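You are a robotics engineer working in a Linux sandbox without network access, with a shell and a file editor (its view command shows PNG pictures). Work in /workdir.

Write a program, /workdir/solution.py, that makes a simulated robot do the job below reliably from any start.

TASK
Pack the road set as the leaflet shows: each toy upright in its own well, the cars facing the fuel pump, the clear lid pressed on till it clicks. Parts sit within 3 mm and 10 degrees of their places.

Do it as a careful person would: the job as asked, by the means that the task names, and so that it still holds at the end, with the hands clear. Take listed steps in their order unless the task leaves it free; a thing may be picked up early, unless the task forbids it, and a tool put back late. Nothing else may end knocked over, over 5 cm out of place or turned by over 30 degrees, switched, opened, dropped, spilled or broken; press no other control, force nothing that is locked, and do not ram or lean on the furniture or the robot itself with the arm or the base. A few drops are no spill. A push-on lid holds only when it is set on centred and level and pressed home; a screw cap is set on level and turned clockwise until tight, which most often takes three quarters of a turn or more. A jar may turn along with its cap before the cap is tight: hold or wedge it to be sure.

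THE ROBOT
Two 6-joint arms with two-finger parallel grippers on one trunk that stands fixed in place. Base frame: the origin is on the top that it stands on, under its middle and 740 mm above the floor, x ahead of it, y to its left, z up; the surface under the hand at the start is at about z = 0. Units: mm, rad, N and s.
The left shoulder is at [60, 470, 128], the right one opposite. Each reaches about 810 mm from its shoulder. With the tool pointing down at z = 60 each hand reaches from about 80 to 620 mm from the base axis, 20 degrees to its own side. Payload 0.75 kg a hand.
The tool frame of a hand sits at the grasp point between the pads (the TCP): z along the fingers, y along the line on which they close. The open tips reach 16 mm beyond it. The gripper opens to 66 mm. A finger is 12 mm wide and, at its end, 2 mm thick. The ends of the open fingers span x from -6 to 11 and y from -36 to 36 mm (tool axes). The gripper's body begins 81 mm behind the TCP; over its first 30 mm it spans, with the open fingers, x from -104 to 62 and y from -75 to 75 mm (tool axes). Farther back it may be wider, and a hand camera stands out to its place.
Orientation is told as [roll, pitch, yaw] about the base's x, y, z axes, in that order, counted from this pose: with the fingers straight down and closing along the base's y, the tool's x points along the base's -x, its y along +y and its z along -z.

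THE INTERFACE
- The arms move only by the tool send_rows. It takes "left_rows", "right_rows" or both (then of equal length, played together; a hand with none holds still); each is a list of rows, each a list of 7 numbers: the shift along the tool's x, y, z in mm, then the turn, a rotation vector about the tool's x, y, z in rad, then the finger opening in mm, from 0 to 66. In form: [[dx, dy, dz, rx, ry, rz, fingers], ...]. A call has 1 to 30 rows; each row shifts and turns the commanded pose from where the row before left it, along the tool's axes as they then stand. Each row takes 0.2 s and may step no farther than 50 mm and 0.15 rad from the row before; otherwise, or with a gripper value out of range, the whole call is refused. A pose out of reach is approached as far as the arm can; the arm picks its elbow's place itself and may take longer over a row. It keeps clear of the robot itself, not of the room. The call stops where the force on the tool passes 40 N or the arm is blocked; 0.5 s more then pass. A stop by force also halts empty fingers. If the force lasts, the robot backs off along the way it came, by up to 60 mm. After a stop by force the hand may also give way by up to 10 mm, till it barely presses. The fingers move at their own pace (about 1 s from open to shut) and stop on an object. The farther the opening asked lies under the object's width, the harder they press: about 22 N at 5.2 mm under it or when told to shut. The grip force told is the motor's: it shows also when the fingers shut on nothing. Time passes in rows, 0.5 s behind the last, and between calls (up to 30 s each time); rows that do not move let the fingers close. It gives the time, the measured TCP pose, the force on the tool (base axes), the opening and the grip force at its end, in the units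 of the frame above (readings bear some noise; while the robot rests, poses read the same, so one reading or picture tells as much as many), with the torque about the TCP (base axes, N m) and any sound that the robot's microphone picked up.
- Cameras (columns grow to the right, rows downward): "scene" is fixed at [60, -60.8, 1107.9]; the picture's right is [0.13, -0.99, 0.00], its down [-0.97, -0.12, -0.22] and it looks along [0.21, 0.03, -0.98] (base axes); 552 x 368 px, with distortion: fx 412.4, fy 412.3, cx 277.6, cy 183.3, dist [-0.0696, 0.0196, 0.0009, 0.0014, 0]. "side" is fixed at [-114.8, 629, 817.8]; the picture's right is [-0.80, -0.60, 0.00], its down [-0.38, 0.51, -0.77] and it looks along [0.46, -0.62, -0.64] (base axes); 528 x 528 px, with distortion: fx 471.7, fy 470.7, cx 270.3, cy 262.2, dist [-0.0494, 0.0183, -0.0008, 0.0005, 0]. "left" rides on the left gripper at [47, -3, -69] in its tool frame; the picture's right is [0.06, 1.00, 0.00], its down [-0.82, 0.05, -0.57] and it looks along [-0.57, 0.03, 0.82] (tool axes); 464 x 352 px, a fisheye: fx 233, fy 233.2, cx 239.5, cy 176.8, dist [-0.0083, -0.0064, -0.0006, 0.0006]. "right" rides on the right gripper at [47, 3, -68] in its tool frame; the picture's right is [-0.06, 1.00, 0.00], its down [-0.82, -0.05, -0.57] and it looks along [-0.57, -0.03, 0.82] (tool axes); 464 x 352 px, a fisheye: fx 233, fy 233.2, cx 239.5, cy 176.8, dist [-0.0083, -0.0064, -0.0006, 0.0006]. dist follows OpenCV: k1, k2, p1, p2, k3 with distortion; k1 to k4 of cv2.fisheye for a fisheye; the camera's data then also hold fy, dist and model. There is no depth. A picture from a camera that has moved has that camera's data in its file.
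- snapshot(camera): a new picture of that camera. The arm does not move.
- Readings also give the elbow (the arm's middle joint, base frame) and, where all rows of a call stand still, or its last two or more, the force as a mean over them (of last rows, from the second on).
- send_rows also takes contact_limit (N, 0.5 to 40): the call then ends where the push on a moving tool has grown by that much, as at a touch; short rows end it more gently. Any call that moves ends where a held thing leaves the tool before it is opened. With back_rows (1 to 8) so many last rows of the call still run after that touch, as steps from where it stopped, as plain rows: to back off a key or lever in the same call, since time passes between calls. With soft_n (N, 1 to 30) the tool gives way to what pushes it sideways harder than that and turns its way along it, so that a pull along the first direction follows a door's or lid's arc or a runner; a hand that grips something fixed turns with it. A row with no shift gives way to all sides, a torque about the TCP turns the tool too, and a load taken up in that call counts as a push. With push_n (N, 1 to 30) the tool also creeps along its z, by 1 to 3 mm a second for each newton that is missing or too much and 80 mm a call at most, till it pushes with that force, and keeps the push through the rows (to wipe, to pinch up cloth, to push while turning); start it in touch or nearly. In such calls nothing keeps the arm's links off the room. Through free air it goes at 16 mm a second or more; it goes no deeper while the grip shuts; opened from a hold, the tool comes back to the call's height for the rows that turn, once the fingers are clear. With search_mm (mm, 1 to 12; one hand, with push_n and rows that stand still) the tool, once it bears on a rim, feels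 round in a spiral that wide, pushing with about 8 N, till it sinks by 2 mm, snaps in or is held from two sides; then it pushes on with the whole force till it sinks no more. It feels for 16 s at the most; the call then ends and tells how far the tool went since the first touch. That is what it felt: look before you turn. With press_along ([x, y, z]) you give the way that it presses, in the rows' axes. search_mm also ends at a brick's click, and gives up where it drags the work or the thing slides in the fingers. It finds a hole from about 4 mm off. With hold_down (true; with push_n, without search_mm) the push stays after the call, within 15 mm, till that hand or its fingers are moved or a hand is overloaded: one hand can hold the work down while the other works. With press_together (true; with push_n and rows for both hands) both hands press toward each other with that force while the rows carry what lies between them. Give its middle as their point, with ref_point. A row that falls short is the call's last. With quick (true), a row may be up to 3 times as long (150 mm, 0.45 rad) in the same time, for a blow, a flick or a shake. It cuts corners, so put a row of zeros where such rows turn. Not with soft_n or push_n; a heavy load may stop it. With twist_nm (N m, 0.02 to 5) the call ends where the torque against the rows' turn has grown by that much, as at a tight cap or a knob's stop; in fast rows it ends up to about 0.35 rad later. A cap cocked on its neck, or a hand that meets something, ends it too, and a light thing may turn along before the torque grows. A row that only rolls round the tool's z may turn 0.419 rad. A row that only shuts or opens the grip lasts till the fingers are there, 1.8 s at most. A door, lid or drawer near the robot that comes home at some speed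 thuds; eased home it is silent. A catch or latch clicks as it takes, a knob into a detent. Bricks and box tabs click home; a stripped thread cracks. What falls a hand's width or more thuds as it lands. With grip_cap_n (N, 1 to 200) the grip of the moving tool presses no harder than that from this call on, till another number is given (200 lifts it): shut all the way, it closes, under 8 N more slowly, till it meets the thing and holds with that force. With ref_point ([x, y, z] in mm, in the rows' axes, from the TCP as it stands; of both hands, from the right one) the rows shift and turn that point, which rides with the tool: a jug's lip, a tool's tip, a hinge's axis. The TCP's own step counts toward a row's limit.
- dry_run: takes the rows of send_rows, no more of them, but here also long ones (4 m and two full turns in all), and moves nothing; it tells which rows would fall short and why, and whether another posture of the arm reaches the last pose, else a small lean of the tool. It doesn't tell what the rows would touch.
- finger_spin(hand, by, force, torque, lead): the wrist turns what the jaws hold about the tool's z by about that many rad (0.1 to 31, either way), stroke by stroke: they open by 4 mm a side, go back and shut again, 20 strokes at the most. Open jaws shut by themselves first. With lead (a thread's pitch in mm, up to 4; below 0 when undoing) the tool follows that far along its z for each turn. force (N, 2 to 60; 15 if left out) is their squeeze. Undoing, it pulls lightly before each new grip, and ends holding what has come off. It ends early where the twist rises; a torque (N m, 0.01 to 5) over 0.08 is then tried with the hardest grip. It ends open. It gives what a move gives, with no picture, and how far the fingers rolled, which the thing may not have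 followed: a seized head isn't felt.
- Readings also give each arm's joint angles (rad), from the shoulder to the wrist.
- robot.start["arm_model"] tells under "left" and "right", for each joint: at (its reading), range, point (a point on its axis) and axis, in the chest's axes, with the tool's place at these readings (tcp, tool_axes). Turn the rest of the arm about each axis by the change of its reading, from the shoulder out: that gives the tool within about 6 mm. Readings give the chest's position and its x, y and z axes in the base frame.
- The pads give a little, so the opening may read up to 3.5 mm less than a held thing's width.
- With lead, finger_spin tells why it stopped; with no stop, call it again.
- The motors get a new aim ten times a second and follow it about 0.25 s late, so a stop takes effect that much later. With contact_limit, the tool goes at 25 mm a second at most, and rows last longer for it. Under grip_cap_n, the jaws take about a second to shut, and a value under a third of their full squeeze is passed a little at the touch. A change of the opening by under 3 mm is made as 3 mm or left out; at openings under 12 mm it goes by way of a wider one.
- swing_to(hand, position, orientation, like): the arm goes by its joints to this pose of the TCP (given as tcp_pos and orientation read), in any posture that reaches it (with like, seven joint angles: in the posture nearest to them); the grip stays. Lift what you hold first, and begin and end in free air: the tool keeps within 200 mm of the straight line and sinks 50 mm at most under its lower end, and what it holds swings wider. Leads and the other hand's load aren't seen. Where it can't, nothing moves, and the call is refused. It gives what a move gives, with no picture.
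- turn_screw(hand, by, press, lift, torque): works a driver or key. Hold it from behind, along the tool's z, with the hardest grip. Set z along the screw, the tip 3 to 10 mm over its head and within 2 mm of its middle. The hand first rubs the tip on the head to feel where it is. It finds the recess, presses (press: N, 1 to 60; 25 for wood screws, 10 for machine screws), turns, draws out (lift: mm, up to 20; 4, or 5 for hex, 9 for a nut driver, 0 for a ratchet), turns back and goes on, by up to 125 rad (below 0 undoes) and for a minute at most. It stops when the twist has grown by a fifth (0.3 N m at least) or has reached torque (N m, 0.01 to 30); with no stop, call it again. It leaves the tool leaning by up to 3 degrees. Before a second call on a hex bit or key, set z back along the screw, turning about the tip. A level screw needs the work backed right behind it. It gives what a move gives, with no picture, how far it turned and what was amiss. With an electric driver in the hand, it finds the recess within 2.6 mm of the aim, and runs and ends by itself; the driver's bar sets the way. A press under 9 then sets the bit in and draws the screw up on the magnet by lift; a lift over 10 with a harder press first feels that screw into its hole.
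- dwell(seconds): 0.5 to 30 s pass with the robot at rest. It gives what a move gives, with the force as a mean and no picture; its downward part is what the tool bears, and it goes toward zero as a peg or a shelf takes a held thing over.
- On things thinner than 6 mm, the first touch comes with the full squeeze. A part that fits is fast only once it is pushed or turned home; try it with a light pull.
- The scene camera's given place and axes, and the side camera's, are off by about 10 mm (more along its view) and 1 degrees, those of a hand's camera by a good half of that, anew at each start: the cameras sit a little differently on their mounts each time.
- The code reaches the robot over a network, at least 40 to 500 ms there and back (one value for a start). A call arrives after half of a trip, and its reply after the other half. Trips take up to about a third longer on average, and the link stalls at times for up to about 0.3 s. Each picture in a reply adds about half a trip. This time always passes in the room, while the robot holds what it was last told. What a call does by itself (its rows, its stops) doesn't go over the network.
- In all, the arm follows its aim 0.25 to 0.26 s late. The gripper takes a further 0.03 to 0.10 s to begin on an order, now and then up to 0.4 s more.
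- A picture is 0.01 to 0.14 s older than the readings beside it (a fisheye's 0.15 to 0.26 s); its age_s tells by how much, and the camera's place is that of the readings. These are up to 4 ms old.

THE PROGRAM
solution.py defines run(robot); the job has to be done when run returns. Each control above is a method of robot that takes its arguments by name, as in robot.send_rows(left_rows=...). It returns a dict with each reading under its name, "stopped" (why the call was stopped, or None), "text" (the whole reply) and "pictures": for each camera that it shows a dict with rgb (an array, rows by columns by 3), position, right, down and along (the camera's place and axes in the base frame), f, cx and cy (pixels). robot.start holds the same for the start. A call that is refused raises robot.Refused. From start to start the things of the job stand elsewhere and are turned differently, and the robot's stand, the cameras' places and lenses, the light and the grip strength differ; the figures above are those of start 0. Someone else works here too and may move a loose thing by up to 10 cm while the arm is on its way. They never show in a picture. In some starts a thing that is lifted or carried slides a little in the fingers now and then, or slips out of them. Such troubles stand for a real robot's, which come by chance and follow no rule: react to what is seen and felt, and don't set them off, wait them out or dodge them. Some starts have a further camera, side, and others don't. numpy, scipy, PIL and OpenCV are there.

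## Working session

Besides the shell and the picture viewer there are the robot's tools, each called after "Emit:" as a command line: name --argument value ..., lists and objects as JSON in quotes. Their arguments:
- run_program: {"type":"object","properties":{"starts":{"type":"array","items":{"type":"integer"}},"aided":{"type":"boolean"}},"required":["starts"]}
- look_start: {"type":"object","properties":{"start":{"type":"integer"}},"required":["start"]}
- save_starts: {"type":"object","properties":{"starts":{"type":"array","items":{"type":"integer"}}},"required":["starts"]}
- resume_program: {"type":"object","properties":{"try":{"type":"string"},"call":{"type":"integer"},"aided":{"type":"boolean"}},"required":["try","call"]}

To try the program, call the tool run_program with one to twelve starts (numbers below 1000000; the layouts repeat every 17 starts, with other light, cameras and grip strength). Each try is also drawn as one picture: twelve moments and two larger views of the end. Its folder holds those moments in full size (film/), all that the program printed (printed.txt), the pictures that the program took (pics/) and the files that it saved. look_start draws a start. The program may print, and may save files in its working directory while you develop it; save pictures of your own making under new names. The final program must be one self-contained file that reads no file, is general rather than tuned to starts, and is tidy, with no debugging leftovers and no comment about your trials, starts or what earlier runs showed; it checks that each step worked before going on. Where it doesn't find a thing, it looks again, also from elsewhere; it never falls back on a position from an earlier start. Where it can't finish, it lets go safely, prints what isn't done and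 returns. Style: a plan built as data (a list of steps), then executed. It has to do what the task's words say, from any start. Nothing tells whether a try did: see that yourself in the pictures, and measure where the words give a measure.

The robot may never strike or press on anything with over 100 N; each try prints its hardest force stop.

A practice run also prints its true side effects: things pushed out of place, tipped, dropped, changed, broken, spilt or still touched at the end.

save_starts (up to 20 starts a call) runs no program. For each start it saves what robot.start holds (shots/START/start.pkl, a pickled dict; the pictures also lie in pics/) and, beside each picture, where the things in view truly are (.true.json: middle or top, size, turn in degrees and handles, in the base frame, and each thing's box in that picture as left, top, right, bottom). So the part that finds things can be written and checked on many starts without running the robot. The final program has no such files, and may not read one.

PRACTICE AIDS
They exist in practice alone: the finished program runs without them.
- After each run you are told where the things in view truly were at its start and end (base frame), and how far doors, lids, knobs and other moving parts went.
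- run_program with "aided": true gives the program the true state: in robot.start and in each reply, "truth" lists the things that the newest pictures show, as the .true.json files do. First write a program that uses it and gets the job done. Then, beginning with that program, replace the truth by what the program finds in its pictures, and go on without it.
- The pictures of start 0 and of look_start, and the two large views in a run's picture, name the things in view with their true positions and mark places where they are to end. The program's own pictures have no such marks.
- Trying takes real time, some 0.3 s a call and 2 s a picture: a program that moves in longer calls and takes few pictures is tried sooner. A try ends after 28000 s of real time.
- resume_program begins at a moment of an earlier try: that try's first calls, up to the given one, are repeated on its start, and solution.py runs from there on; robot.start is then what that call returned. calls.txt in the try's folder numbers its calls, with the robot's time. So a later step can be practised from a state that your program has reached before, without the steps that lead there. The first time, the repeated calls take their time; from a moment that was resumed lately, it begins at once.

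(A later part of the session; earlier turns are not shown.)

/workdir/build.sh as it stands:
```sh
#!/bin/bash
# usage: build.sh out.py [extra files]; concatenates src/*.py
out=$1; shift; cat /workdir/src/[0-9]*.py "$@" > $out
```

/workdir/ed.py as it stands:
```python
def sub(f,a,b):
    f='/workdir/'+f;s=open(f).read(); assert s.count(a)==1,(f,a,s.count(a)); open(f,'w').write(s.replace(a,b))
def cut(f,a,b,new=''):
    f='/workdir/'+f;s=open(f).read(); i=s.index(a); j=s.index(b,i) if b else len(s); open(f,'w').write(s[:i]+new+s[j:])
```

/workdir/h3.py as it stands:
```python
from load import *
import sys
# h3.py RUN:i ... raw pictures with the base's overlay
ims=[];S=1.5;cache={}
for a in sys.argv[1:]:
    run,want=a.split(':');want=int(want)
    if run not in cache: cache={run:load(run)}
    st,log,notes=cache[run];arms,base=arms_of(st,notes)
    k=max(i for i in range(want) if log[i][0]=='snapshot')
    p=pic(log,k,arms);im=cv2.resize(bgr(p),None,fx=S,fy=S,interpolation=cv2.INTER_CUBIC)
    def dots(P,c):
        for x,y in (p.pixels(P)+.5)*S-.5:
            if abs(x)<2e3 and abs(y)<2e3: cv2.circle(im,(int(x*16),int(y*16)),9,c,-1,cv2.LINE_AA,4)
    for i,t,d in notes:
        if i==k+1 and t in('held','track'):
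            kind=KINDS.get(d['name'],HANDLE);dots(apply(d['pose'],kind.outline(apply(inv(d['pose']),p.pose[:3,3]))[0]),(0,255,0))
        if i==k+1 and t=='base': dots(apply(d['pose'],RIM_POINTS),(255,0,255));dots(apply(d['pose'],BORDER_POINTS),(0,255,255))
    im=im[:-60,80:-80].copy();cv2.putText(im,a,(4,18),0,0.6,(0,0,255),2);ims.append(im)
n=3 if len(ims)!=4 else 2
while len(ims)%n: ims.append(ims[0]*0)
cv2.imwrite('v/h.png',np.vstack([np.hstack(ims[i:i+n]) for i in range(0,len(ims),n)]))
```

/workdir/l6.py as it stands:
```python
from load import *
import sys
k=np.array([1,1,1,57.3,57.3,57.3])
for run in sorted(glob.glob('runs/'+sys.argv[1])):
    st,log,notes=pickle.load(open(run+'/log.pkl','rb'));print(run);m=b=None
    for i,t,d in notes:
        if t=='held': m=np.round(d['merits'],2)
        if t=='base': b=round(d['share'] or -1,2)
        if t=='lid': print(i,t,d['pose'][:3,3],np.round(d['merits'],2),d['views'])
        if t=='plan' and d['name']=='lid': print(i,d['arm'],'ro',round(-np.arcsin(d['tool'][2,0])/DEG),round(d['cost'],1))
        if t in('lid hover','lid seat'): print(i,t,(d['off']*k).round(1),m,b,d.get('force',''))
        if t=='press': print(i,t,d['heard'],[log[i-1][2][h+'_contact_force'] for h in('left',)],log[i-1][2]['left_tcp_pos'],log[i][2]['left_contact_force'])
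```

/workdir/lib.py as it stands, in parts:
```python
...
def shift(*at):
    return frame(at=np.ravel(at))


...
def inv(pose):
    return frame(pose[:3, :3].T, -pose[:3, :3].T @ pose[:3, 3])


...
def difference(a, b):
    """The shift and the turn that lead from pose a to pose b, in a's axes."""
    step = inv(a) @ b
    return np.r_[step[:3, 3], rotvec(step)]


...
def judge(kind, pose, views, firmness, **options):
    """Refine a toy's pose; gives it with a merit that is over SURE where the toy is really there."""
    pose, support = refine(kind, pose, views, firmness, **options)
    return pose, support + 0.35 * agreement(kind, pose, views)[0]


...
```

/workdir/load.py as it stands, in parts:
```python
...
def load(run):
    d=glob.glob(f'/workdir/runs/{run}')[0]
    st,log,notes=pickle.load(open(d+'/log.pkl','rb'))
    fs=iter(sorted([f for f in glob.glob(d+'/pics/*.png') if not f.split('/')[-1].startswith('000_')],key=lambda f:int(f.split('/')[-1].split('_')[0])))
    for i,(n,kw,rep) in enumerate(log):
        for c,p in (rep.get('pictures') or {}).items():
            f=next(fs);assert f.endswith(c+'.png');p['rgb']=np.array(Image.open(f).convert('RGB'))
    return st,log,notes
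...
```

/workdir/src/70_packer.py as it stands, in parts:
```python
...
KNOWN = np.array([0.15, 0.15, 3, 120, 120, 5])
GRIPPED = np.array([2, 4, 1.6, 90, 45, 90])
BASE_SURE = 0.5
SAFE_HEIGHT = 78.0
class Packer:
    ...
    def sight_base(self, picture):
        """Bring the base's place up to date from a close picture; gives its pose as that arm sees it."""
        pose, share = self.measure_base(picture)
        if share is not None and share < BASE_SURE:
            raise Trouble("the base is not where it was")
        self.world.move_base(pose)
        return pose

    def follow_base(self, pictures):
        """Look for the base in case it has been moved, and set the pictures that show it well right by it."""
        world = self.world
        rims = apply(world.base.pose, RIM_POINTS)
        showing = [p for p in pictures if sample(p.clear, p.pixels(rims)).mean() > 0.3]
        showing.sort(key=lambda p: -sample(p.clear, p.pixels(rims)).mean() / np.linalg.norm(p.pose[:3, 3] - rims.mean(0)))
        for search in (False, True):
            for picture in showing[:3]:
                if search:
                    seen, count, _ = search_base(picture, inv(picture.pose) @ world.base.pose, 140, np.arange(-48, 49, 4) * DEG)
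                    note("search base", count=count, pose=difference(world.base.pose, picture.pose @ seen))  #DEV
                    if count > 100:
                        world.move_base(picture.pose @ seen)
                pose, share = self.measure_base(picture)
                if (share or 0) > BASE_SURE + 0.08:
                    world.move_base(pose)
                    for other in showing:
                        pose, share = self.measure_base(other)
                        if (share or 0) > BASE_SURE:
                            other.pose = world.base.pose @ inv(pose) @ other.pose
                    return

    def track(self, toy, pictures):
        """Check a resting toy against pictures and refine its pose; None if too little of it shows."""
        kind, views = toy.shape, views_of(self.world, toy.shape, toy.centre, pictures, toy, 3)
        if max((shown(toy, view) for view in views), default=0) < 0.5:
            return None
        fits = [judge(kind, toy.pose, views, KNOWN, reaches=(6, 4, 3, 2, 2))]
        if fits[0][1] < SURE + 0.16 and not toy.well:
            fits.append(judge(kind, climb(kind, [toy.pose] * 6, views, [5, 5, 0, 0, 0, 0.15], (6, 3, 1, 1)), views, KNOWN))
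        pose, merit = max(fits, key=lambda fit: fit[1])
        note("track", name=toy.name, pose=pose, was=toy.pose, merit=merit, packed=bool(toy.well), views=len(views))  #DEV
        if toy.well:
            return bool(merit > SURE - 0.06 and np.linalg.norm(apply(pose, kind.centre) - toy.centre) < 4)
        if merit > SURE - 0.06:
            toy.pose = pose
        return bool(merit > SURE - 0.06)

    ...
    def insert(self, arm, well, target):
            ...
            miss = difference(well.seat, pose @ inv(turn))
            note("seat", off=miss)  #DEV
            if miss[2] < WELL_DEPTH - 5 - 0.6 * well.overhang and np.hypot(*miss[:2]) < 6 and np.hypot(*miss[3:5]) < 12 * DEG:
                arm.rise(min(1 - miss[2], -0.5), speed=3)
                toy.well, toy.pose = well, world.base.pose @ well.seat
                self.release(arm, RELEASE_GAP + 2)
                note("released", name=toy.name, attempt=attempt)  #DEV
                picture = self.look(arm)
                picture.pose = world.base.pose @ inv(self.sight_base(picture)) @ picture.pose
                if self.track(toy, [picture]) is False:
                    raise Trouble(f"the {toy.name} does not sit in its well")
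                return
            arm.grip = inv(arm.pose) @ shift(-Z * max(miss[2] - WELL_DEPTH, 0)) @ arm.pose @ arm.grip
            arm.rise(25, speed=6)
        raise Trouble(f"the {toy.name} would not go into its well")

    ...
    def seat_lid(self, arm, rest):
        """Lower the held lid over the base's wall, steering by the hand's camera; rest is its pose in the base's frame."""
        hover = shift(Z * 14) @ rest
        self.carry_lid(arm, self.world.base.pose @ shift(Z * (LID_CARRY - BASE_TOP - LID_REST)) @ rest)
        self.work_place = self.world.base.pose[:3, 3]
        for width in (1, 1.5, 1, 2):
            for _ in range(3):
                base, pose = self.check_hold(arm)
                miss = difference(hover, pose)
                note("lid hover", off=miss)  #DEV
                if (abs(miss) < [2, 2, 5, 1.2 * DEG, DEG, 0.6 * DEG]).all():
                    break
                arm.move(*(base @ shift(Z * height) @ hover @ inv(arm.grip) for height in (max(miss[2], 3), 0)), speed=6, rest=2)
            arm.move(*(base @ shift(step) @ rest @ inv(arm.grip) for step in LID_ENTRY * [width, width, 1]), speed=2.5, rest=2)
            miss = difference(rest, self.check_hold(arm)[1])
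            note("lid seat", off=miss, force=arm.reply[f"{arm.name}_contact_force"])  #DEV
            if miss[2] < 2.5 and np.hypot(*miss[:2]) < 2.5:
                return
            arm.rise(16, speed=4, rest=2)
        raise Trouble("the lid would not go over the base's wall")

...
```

Emit:
run_program --starts '[3,8,12,1]' --aided true

```text
start 3: the program ran to its end; ended at 934 s after 385 calls; force stops 0; side effects: none; picture: runs/014_start3/film.png
truly, at the start (base frame, mm): road set base middle [354.0, 20.0, 20.0], turned -90.0 degrees; traffic cone middle [473.0, -164.0, 31.0], turned -140.0 degrees; traffic cone middle [454.0, -248.0, 31.0], turned -93.0 degrees; traffic cone middle [420.0, -425.0, 31.0], turned 152.0 degrees; traffic cone middle [387.0, -358.0, 31.0], turned 16.0 degrees; stop sign middle [394.0, -166.0, 37.0], turned -57.0 degrees; arrow sign middle [413.0, -286.0, 37.0], turned -12.0 degrees; road barrier middle [459.0, -209.0, 28.0], turned -179.0 degrees; toy drum middle [532.0, -248.0, 13.0], turned -90.0 degrees; road barrier middle [304.0, -295.0, 28.0], turned -84.0 degrees; toy drum middle [494.0, -454.0, 13.0], turned 0.0 degrees; traffic light middle [496.0, -325.0, 39.0], turned 129.0 degrees; little red car middle [209.0, -113.0, 24.0], turned -37.0 degrees; little blue car middle [122.0, -44.0, 15.0], turned -154.0 degrees; little green car middle [205.0, -34.0, 24.0], turned 159.0 degrees; fuel pump middle [127.0, -186.0, 11.0], turned 13.0 degrees
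truly, at the end (base frame, mm): road set base middle [353.0, 18.0, 20.0], turned -90.0 degrees; traffic cone middle [408.0, -92.0, 35.0], turned -90.0 degrees; traffic cone middle [407.0, -47.0, 35.0], turned -90.0 degrees; traffic cone middle [407.0, 129.0, 35.0], turned -89.0 degrees; traffic cone middle [407.0, 85.0, 35.0], turned 1.0 degrees; stop sign middle [407.0, 41.0, 41.0], turned -90.0 degrees; arrow sign middle [408.0, -4.0, 41.0], turned 91.0 degrees; road barrier middle [354.0, -79.0, 32.0], turned -90.0 degrees; toy drum middle [352.0, -27.0, 32.0], turned -78.0 degrees; road barrier middle [353.0, 116.0, 32.0], turned 90.0 degrees; toy drum middle [352.0, 61.0, 32.0], turned -126.0 degrees; traffic light middle [352.0, 19.0, 43.0], turned -89.0 degrees; little red car middle [298.0, 116.0, 28.0], turned -91.0 degrees; little blue car middle [298.0, 45.0, 28.0], turned -90.0 degrees; little green car middle [299.0, -28.0, 28.0], turned -89.0 degrees; fuel pump middle [298.0, -93.0, 41.0], turned 90.0 degrees
pack toy 1 of the leaflet's step 1: the cone does not sit in its well
The set is packed and the lid has clicked home.

start 8: the program ran to its end; ended at 831 s after 394 calls; force stops 0; side effects: none; picture: runs/014_start8/film.png
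truly, at the start (base frame, mm): road set base middle [406.0, 43.0, 20.0], turned 92.0 degrees; traffic cone middle [497.0, -217.0, 31.0], turned -22.0 degrees; traffic cone middle [454.0, -248.0, 31.0], turned -93.0 degrees; traffic cone middle [429.0, -316.0, 31.0], turned -55.0 degrees; traffic cone middle [474.0, -399.0, 31.0], turned 61.0 degrees; stop sign middle [480.0, -143.0, 37.0], turned -50.0 degrees; arrow sign middle [430.0, -364.0, 37.0], turned -5.0 degrees; road barrier middle [321.0, -149.0, 28.0], turned -50.0 degrees; toy drum middle [335.0, -298.0, 28.0], turned 125.0 degrees; road barrier middle [341.0, -358.0, 28.0], turned 90.0 degrees; toy drum middle [371.0, -428.0, 28.0], turned -167.0 degrees; traffic light middle [298.0, -406.0, 39.0], turned -165.0 degrees; little red car middle [219.0, -331.0, 24.0], turned 79.0 degrees; little blue car middle [144.0, 71.0, 15.0], turned 40.0 degrees; little green car middle [143.0, -161.0, 13.0], turned 97.0 degrees; fuel pump middle [123.0, -317.0, 28.0], turned -22.0 degrees
truly, at the end (base frame, mm): road set base middle [405.0, 42.0, 20.0], turned 92.0 degrees; traffic cone middle [355.0, -70.0, 35.0], turned 1.0 degrees; traffic cone middle [354.0, -26.0, 35.0], turned -178.0 degrees; traffic cone middle [348.0, 105.0, 35.0], turned 92.0 degrees; traffic cone middle [347.0, 150.0, 35.0], turned 92.0 degrees; stop sign middle [352.0, 17.0, 41.0], turned 92.0 degrees; arrow sign middle [351.0, 61.0, 41.0], turned 91.0 degrees; road barrier middle [403.0, 139.0, 32.0], turned 92.0 degrees; toy drum middle [407.0, -3.0, 32.0], turned 76.0 degrees; road barrier middle [410.0, -56.0, 32.0], turned -88.0 degrees; toy drum middle [404.0, 85.0, 32.0], turned 174.0 degrees; traffic light middle [406.0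, 42.0, 43.0], turned 92.0 degrees; little red car middle [463.0, -54.0, 28.0], turned 92.0 degrees; little blue car middle [460.0, 17.0, 28.0], turned 92.0 degrees; little green car middle [458.0, 89.0, 28.0], turned 92.0 degrees; fuel pump middle [456.0, 153.0, 41.0], turned -88.0 degrees
The set is packed and the lid has clicked home.

start 12: the program ran to its end; ended at 1023 s after 430 calls; force stops 0; side effects: none; picture: runs/014_start12/film.png
truly, at the start (base frame, mm): road set base middle [341.0, 16.0, 20.0], turned -90.0 degrees; traffic cone middle [471.0, -73.0, 31.0], turned -169.0 degrees; traffic cone middle [454.0, -322.0, 31.0], turned 151.0 degrees; traffic cone middle [511.0, -262.0, 22.0], turned -176.0 degrees; traffic cone middle [425.0, -370.0, 31.0], turned -48.0 degrees; stop sign middle [391.0, -168.0, 37.0], turned 165.0 degrees; arrow sign middle [458.0, -425.0, 37.0], turned 21.0 degrees; road barrier middle [300.0, -211.0, 28.0], turned -48.0 degrees; toy drum middle [406.0, -318.0, 28.0], turned -72.0 degrees; road barrier middle [350.0, -312.0, 28.0], turned -38.0 degrees; toy drum middle [330.0, -464.0, 13.0], turned -179.0 degrees; traffic light middle [305.0, -365.0, 39.0], turned 129.0 degrees; little red car middle [210.0, -377.0, 24.0], turned 55.0 degrees; little blue car middle [184.0, -97.0, 24.0], turned 101.0 degrees; little green car middle [131.0, -267.0, 15.0], turned 24.0 degrees; fuel pump middle [295.0, -481.0, 8.0], turned 39.0 degrees
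truly, at the end (base frame, mm): road set base middle [340.0, 17.0, 20.0], turned -90.0 degrees; traffic cone middle [395.0, 127.0, 35.0], turned -90.0 degrees; traffic cone middle [394.0, -49.0, 35.0], turned -87.0 degrees; traffic cone middle [395.0, -93.0, 35.0], turned 0.0 degrees; traffic cone middle [395.0, 83.0, 35.0], turned -90.0 degrees; stop sign middle [395.0, 39.0, 41.0], turned -91.0 degrees; arrow sign middle [395.0, -5.0, 41.0], turned 90.0 degrees; road barrier middle [341.0, 114.0, 32.0], turned -91.0 degrees; toy drum middle [340.0, 62.0, 32.0], turned -102.0 degrees; road barrier middle [340.0, -82.0, 32.0], turned 90.0 degrees; toy drum middle [341.0, -26.0, 32.0], turned -33.0 degrees; traffic light middle [341.0, 17.0, 43.0], turned 0.0 degrees; little red car middle [288.0, 116.0, 28.0], turned -90.0 degrees; little blue car middle [287.0, 44.0, 28.0], turned -90.0 degrees; little green car middle [287.0, -30.0, 28.0], turned -91.0 degrees; fuel pump middle [287.0, -93.0, 41.0], turned 89.0 degrees
pack toy 2 of the leaflet's step 1: the cone is not where it was
pack toy 4 of the leaflet's step 1: the right arm was stopped: stopped in row 1 (right hand): the held thing left the tool; the commanded pose is now the measured one
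pack toy 4 of the leaflet's step 1: the right arm was stopped: stopped in row 5 (right hand): the held thing left the tool; the commanded pose is now the measured one
pack toy 4 of the leaflet's step 5: the fuel pump does not sit in its well
The set is packed and the lid has clicked home.

start 1: the program ran to its end; ended at 918 s after 404 calls; force stops 0; side effects: none; picture: runs/014_start1/film.png
truly, at the start (base frame, mm): road set base middle [354.0, 20.0, 20.0], turned -90.0 degrees; traffic cone middle [496.0, -103.0, 31.0], turned -97.0 degrees; traffic cone middle [328.0, -360.0, 31.0], turned 1.0 degrees; traffic cone middle [466.0, -445.0, 27.0], turned -129.0 degrees; traffic cone middle [454.0, -384.0, 31.0], turned -75.0 degrees; stop sign middle [442.0, -164.0, 37.0], turned -63.0 degrees; arrow sign middle [423.0, -316.0, 37.0], turned 153.0 degrees; road barrier middle [339.0, -194.0, 28.0], turned 77.0 degrees; toy drum middle [300.0, -458.0, 13.0], turned -5.0 degrees; road barrier middle [304.0, -295.0, 28.0], turned -84.0 degrees; toy drum middle [395.0, -235.0, 28.0], turned -21.0 degrees; traffic light middle [357.0, -322.0, 39.0], turned 163.0 degrees; little red car middle [169.0, -335.0, 21.0], turned -61.0 degrees; little blue car middle [204.0, -89.0, 24.0], turned -22.0 degrees; little green car middle [186.0, -34.0, 24.0], turned -5.0 degrees; fuel pump middle [253.0, -331.0, 37.0], turned 168.0 degrees
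truly, at the end (base frame, mm): road set base middle [353.0, 20.0, 20.0], turned -90.0 degrees; traffic cone middle [408.0, -45.0, 35.0], turned -89.0 degrees; traffic cone middle [408.0, 87.0, 35.0], turned -1.0 degrees; traffic cone middle [408.0, 131.0, 35.0], turned 0.0 degrees; traffic cone middle [407.0, -90.0, 35.0], turned -1.0 degrees; stop sign middle [407.0, 42.0, 41.0], turned 90.0 degrees; arrow sign middle [407.0, -3.0, 41.0], turned -90.0 degrees; road barrier middle [353.0, -79.0, 32.0], turned 90.0 degrees; toy drum middle [353.0, -24.0, 32.0], turned 168.0 degrees; road barrier middle [353.0, 119.0, 32.0], turned 90.0 degrees; toy drum middle [354.0, 64.0, 32.0], turned 102.0 degrees; traffic light middle [353.0, 20.0, 43.0], turned 0.0 degrees; little red car middle [299.0, 119.0, 28.0], turned -90.0 degrees; little blue car middle [300.0, 47.0, 28.0], turned -90.0 degrees; little green car middle [300.0, -26.0, 28.0], turned -90.0 degrees; fuel pump middle [300.0, -90.0, 41.0], turned -90.0 degrees
pack toy 1 of the leaflet's step 1: the cone does not sit in its well
pack toy 1 of the leaflet's step 5: the red car is not where it was
The set is packed and the lid has clicked home.
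```

```bash
cd /workdir && cp solution.py good_014.py && export OMP_NUM_THREADS=1 && python su.py '014*' | cut -c1-200; python c14.py '014*'; python l6.py '014*' | cut -c1-150
```

```text
runs/014_start1 transfers 18 staged 2
  66 cone r ro38 [0.8 -0.7 4.5|-0 -1 -0] IN
     84 !! the cone does not sit in its well
  228 drum r ro-15 [1.5 -1.9 7.6|-0 -1 -0] [-0.0 -1.2 5.1|-1 1 0] IN
  270 red car r ro-22 STAGE
     274 !! the red car is not where it was
     383 stock min traffic light:0.49 cone:0.52 cone:0.55 missing []
  383 lid l ro10 h h h [0.0 -0.3 0.1|-0 -0 0] press:snap
runs/014_start12 transfers 21 staged 4
  82 cone r ro23
     86 !! the cone is not where it was
  137 cone r ro-52 STAGE
     146 !! the right arm was stopped: stopped in row 1 (right hand): the held thing left the tool; th
  154 cone r ro-52 STAGE
     162 !! the right arm was stopped: stopped in row 5 (right hand): the held thing left the tool; th
  375 fuel pu r ro52 [0.2 0.6 1.3|0 0 -0] IN
     391 !! the fuel pump does not sit in its well
     411 stock min traffic light:0.47 cone:0.48 cone:0.52 missing []
  411 lid l ro10 h h [0.1 0.8 0.2|0 -0 0] press:snap
runs/014_start3 transfers 17 staged 1
  65 cone r ro38 [-0.1 -0.5 3.0|-0 -0 0] IN
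     82 !! the cone does not sit in its well
     367 stock min traffic light:0.49 cone:0.53 drum:0.53 missing []
  367 lid l ro10 h h [0.5 0.3 0.3|-0 -0 0] press:snap
runs/014_start8 transfers 18 staged 2
  82 cone r ro-30 [0.8 -3.5 11.4|-1 0 -0] [-0.1 0.8 1.7|-0 -2 0] IN
     376 stock min cone:0.50 cone:0.58 traffic light:0.61 missing []
  376 lid l ro-10 h h [-0.6 -0.3 0.4|-0 0 -0] press:snap
runs/014_start1
241 drum     r ro-15 tilt 15 hover true [  2.7   1.0  -1.0] 15 | after [  2.0   2.0   6.4]  2 est [  1.9   1.5   7.6] lag [  1.4   1.1   4.1] RIM
runs/014_start12
runs/014_start3
runs/014_start8
 96 cone     r ro-30 tilt 17 hover true [  0.6  -1.5  -6.8] 17 | after [  1.8   2.9  10.4]  1 est [  1.9   3.0  11.4] lag [  2.0   2.9   7.7] RIM
runs/014_start1
66 lid [331.23 303.94   9.6 ] [1.02 1.02] 3
383 left ro 10 1.0
391 lid hover [-2.4 -2.6 45.4 -0.2  0.4 -0.1] [0.93] 0.83 
393 lid hover [-2.  -2.  -4.3  0.   0.7  0. ] [0.89] 0.68 
395 lid hover [-2.3 -2.1 -3.8 -0.1  0.7 -0.1] [0.89] 0.67 
398 lid seat [ 0.  -0.3  0.1 -0.  -0.1  0. ] [0.86] 0.64 [-1.3, -0.6, 8.7]
399 press snap [[-6.2, 8.3, 30.6]] [350.7, 10.1, 98.1] [-1.5, -0.7, 0.5]
runs/014_start12
65 lid [329.67 299.9    9.81] [1.01 1.03] 3
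411 left ro 10 1.0
420 lid hover [-1.2 -2.4 43.4 -0.2 -0.   0.5] [0.92] 0.78 
422 lid hover [-0.3 -0.8 -5.   0.3 -0.1  0.1] [0.93] 0.68 
424 lid seat [ 0.1  0.8  0.2  0.4 -0.3  0.2] [0.94] 0.63 [-1.3, 1.0, 8.9]
425 press snap [[-6.4, 10.2, 30.7]] [340.7, 20.3, 98.5] [-2.0, 0.1, 0.4]
runs/014_start3
65 lid [330.45 303.92   9.78] [1.   0.99] 3
367 left ro 10 1.0
375 lid hover [ 0.1 -1.9 45.5 -0.5 -0.   0.4] [0.92] 0.85 
377 lid hover [ 0.9 -1.9 -3.8 -0.1  0.2  0.4] [0.92] 0.7 
379 lid seat [ 0.5  0.3  0.3 -0.1 -0.1  0.1] [0.88] 0.66 [-0.9, 1.4, 9.0]
380 press snap [[-5.8, 10.6, 32.8]] [350.5, 11.3, 97.2] [-1.0, 2.0, 2.6]
runs/014_start8
65 lid [330.04 305.67   9.82] [1.04 1.05] 3
376 left ro -10 1.1
384 lid hover [ 1.4 -0.7 43.1  0.1 -1.  -0. ] [1.] 0.85 
386 lid hover [ 0.1  1.2 -4.1 -0.   0.  -0.2] [1.] 0.81 
388 lid seat [-0.6 -0.3  0.4 -0.1  0.1 -0. ] [0.99] 0.79 [-2.0, 3.2, 7.2]
389 press snap [[-5.9, 9.9, 29.9]] [403.9, 40.6, 92.5] [-1.1, 2.3, 0.3]
```

View /workdir/runs/014_start8/film.png

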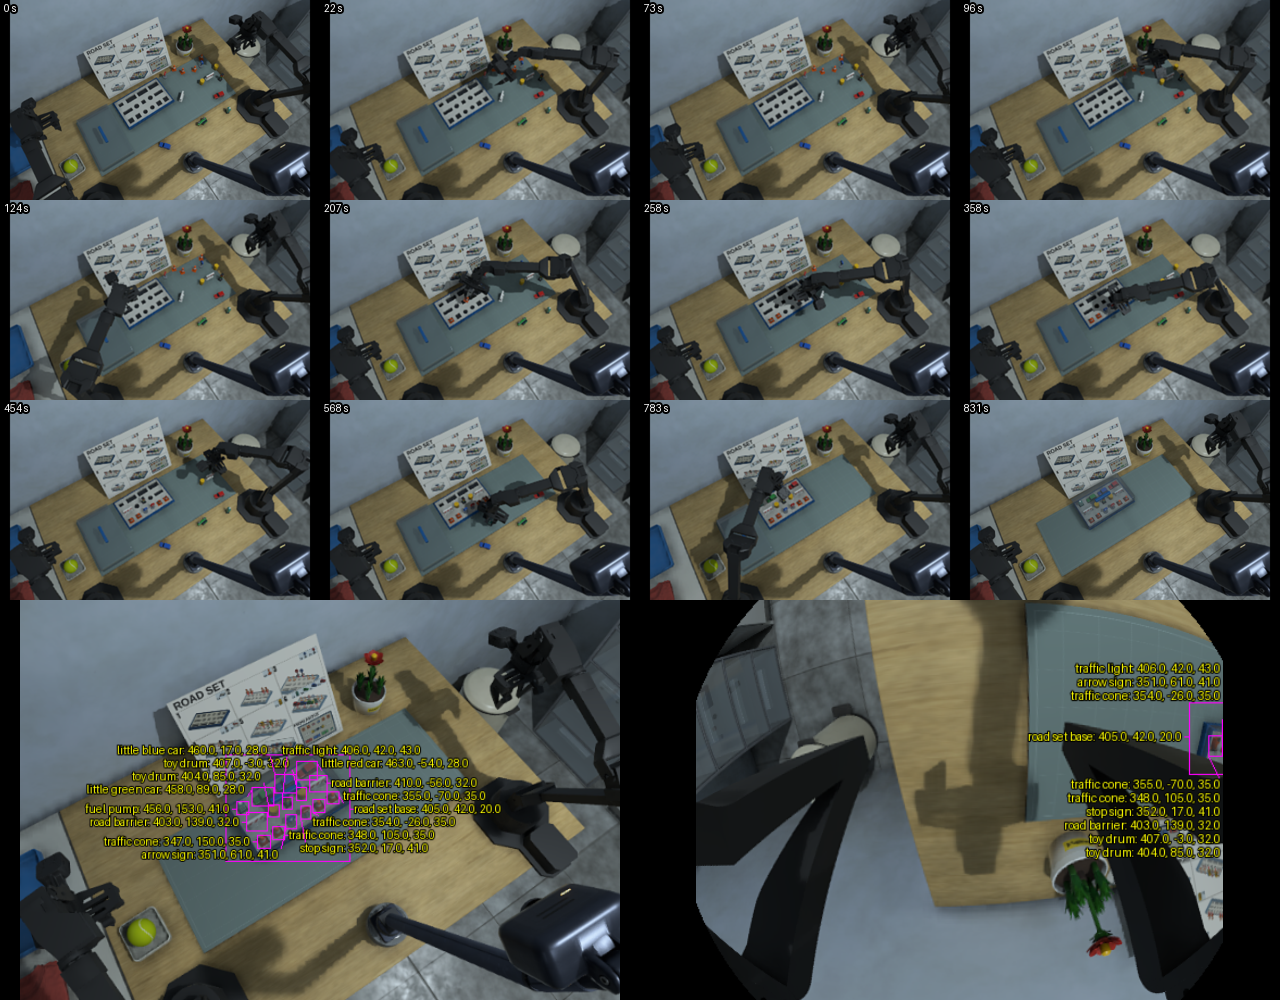

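```bash
cd /workdir && export OMP_NUM_THREADS=1 && python h3.py 014_start1:84 014_start3:82 014_start12:391 014_start12:424 014_start1:398 014_start12:86; python - <<'EOF'
import pickle,numpy as np
from lib import *
np.set_printoptions(suppress=True,precision=2)
for r,I in(('1',(84,274)),('3',(82,)),('12',(391,86))):
    st,log,notes=pickle.load(open(f'runs/014_start{r}/log.pkl','rb'))
    for i,t,d in notes:
        if i in I and t=='track': print(r,i,d['name'],round(d['merit'],2),difference(d['was'],d['pose']))
EOF
```

```text
1 84 cone 0.72 [-4.3   3.22  0.06  0.    0.    0.04]
1 274 red car 0.27 [-0.25  0.23 -0.17 -0.   -0.   -0.01]
3 82 cone 0.72 [-3.58  1.94 -0.02  0.    0.   -0.03]
12 86 cone -0.24 [30.58 -1.9  -0.04 -0.    0.   -0.07]
12 391 fuel pump 0.88 [ 0.3   4.46 -0.06 -0.    0.    0.01]
```

View /workdir/v/h.png

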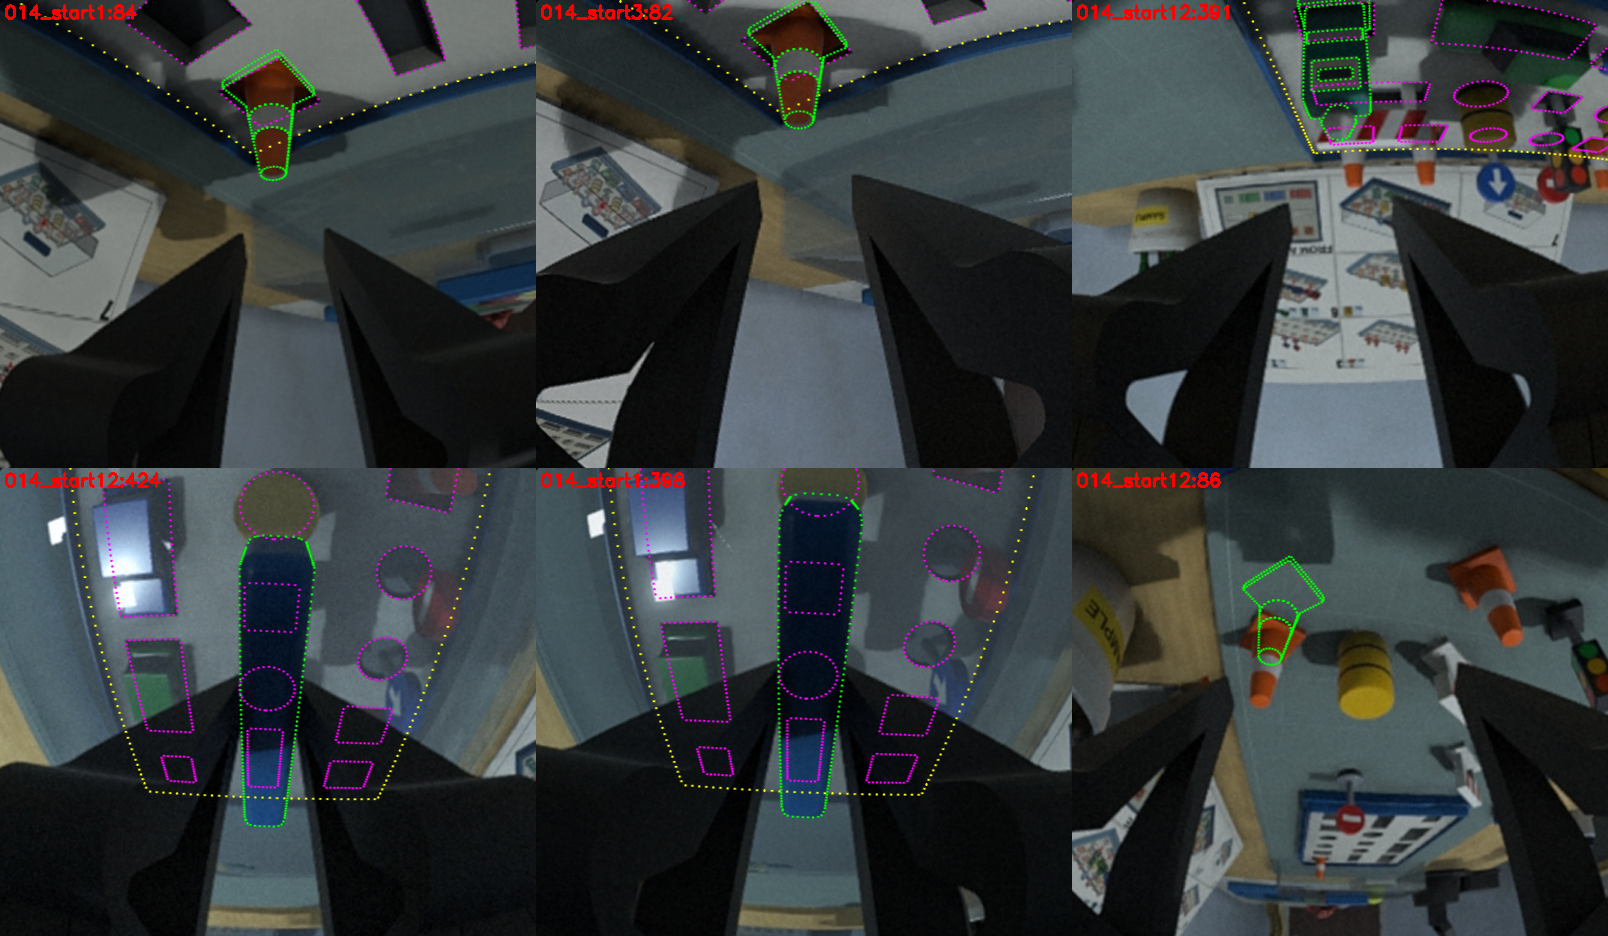

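```bash
cd /workdir && python - <<'EOF'
from ed import *
sub('src/70_packer.py','''                picture.pose = world.base.pose @ inv(self.sight_base(picture)) @ picture.pose
''','''                in_base = inv(self.sight_base(picture)) @ picture.pose
                picture.pose = world.base.pose @ in_base
''')
sub('src/70_packer.py','''fits = [judge(kind, toy.pose, views, KNOWN, reaches=(6, 4, 3, 2, 2))]''','''fits = [judge(kind, toy.pose, views, SEATED if toy.well else KNOWN, reaches=(6, 4, 3, 2, 2))]''')
sub('src/70_packer.py','''GRIPPED =''','''SEATED = np.array([1.5, 1.5, 1.5, 60, 60, 20])
GRIPPED =''')
sub('src/70_packer.py','hover = shift(Z * 14) @ rest','hover = shift(Z * 17) @ rest')
sub('src/70_packer.py','< [2, 2, 5, 1.2','< [2.5, 2.5, 7, 1.2')
sub('src/70_packer.py','BASE_SURE = 0.5','BASE_SURE = 0.46')
sub('src/70_packer.py','BASE_SURE + 0.08','BASE_SURE + 0.1')
import cv2,glob,numpy as np
fs=[f'shots/{i}/pics/000_scene.png' for i in range(17)]
fs=[f for f in fs if glob.glob(f)] or sorted(glob.glob('shots/*/**/*scene.png',recursive=True))
fs+=sorted(glob.glob('runs/007*/pics/000_scene.png'))[:3]
ims=[cv2.resize(cv2.imread(f),(400,267)) for f in fs][:20]
while len(ims)%4: ims.append(ims[0]*0)
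cv2.imwrite('v/s.png',np.vstack([np.hstack(ims[i:i+4]) for i in range(0,len(ims),4)]))
print(len(fs))
EOF
```

```text
20
```

View /workdir/v/s.png

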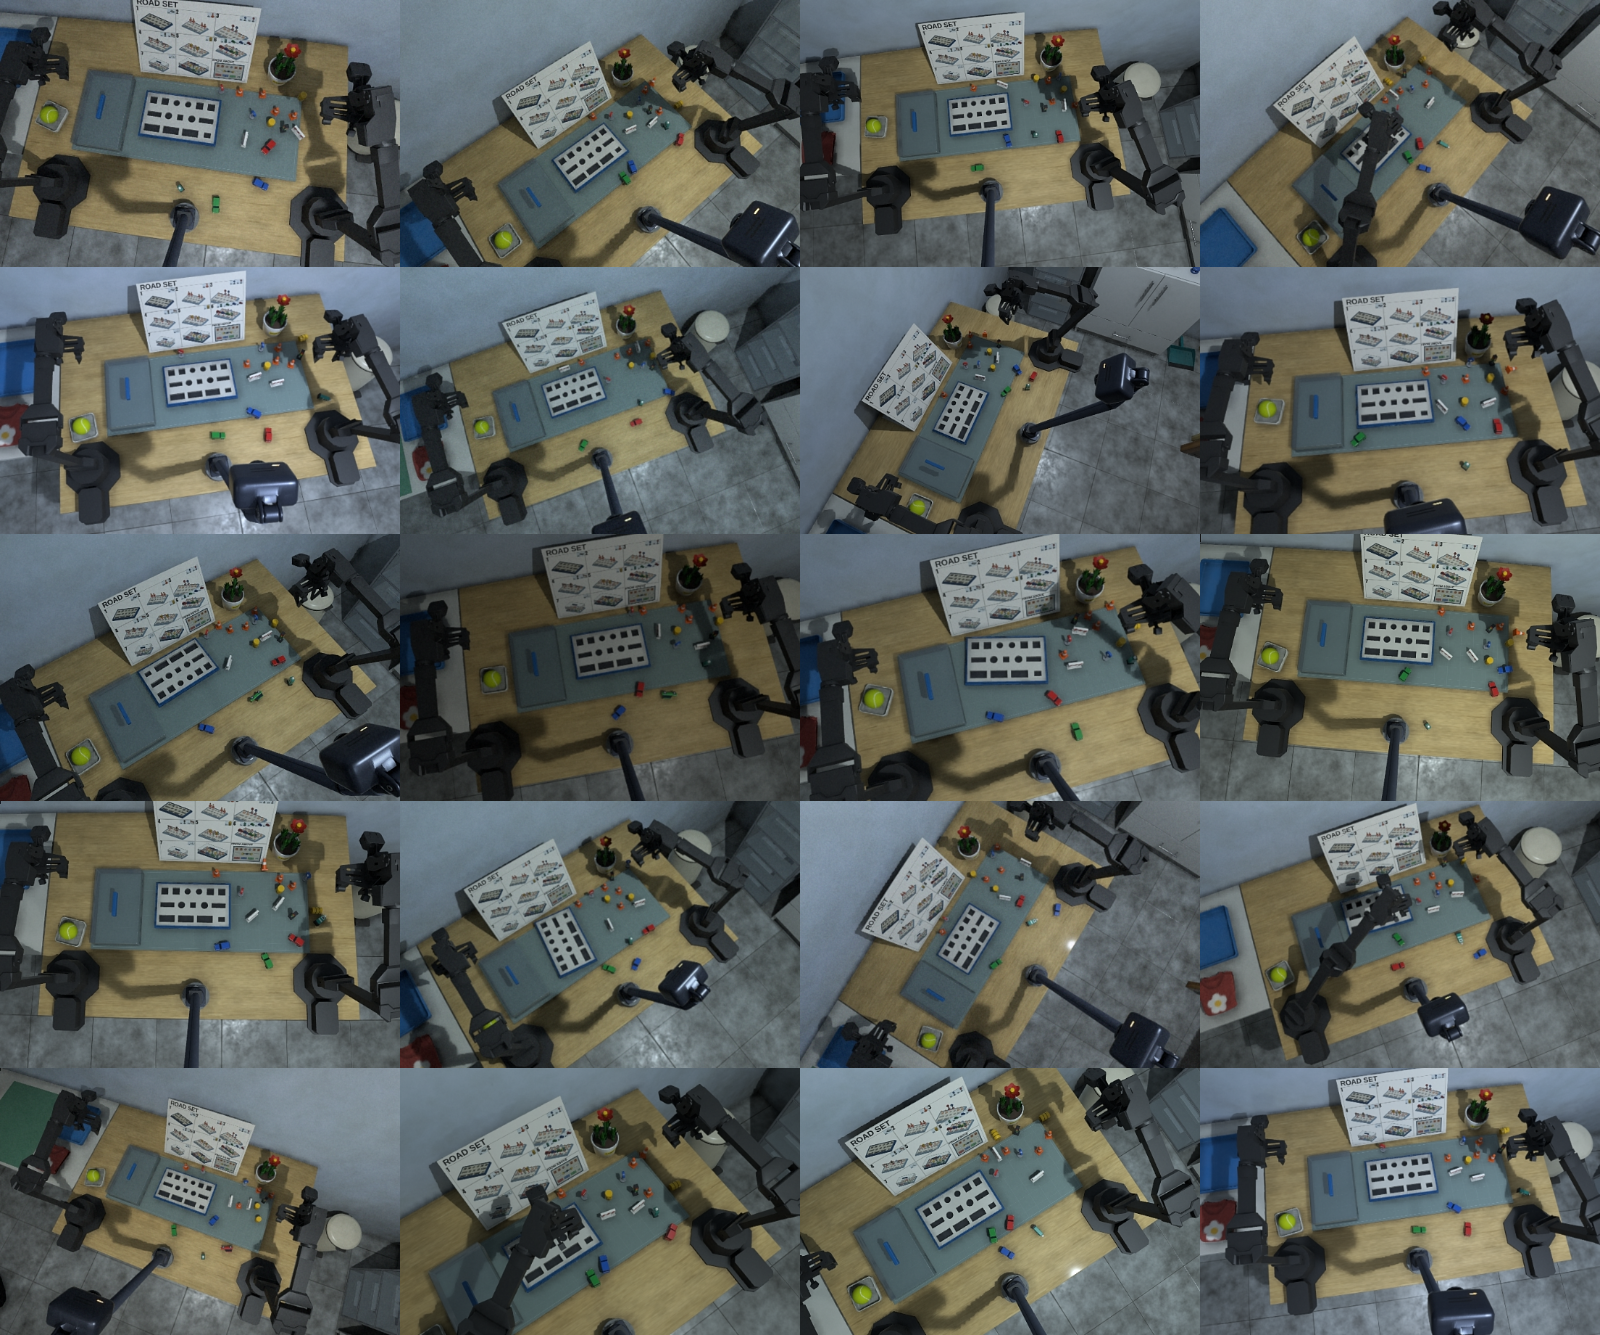

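```bash
cd /workdir && ./build.sh lib.py dev.py; ./build.sh solution.py dev.py; python -c "import lib"
```

```text
(no output)
```

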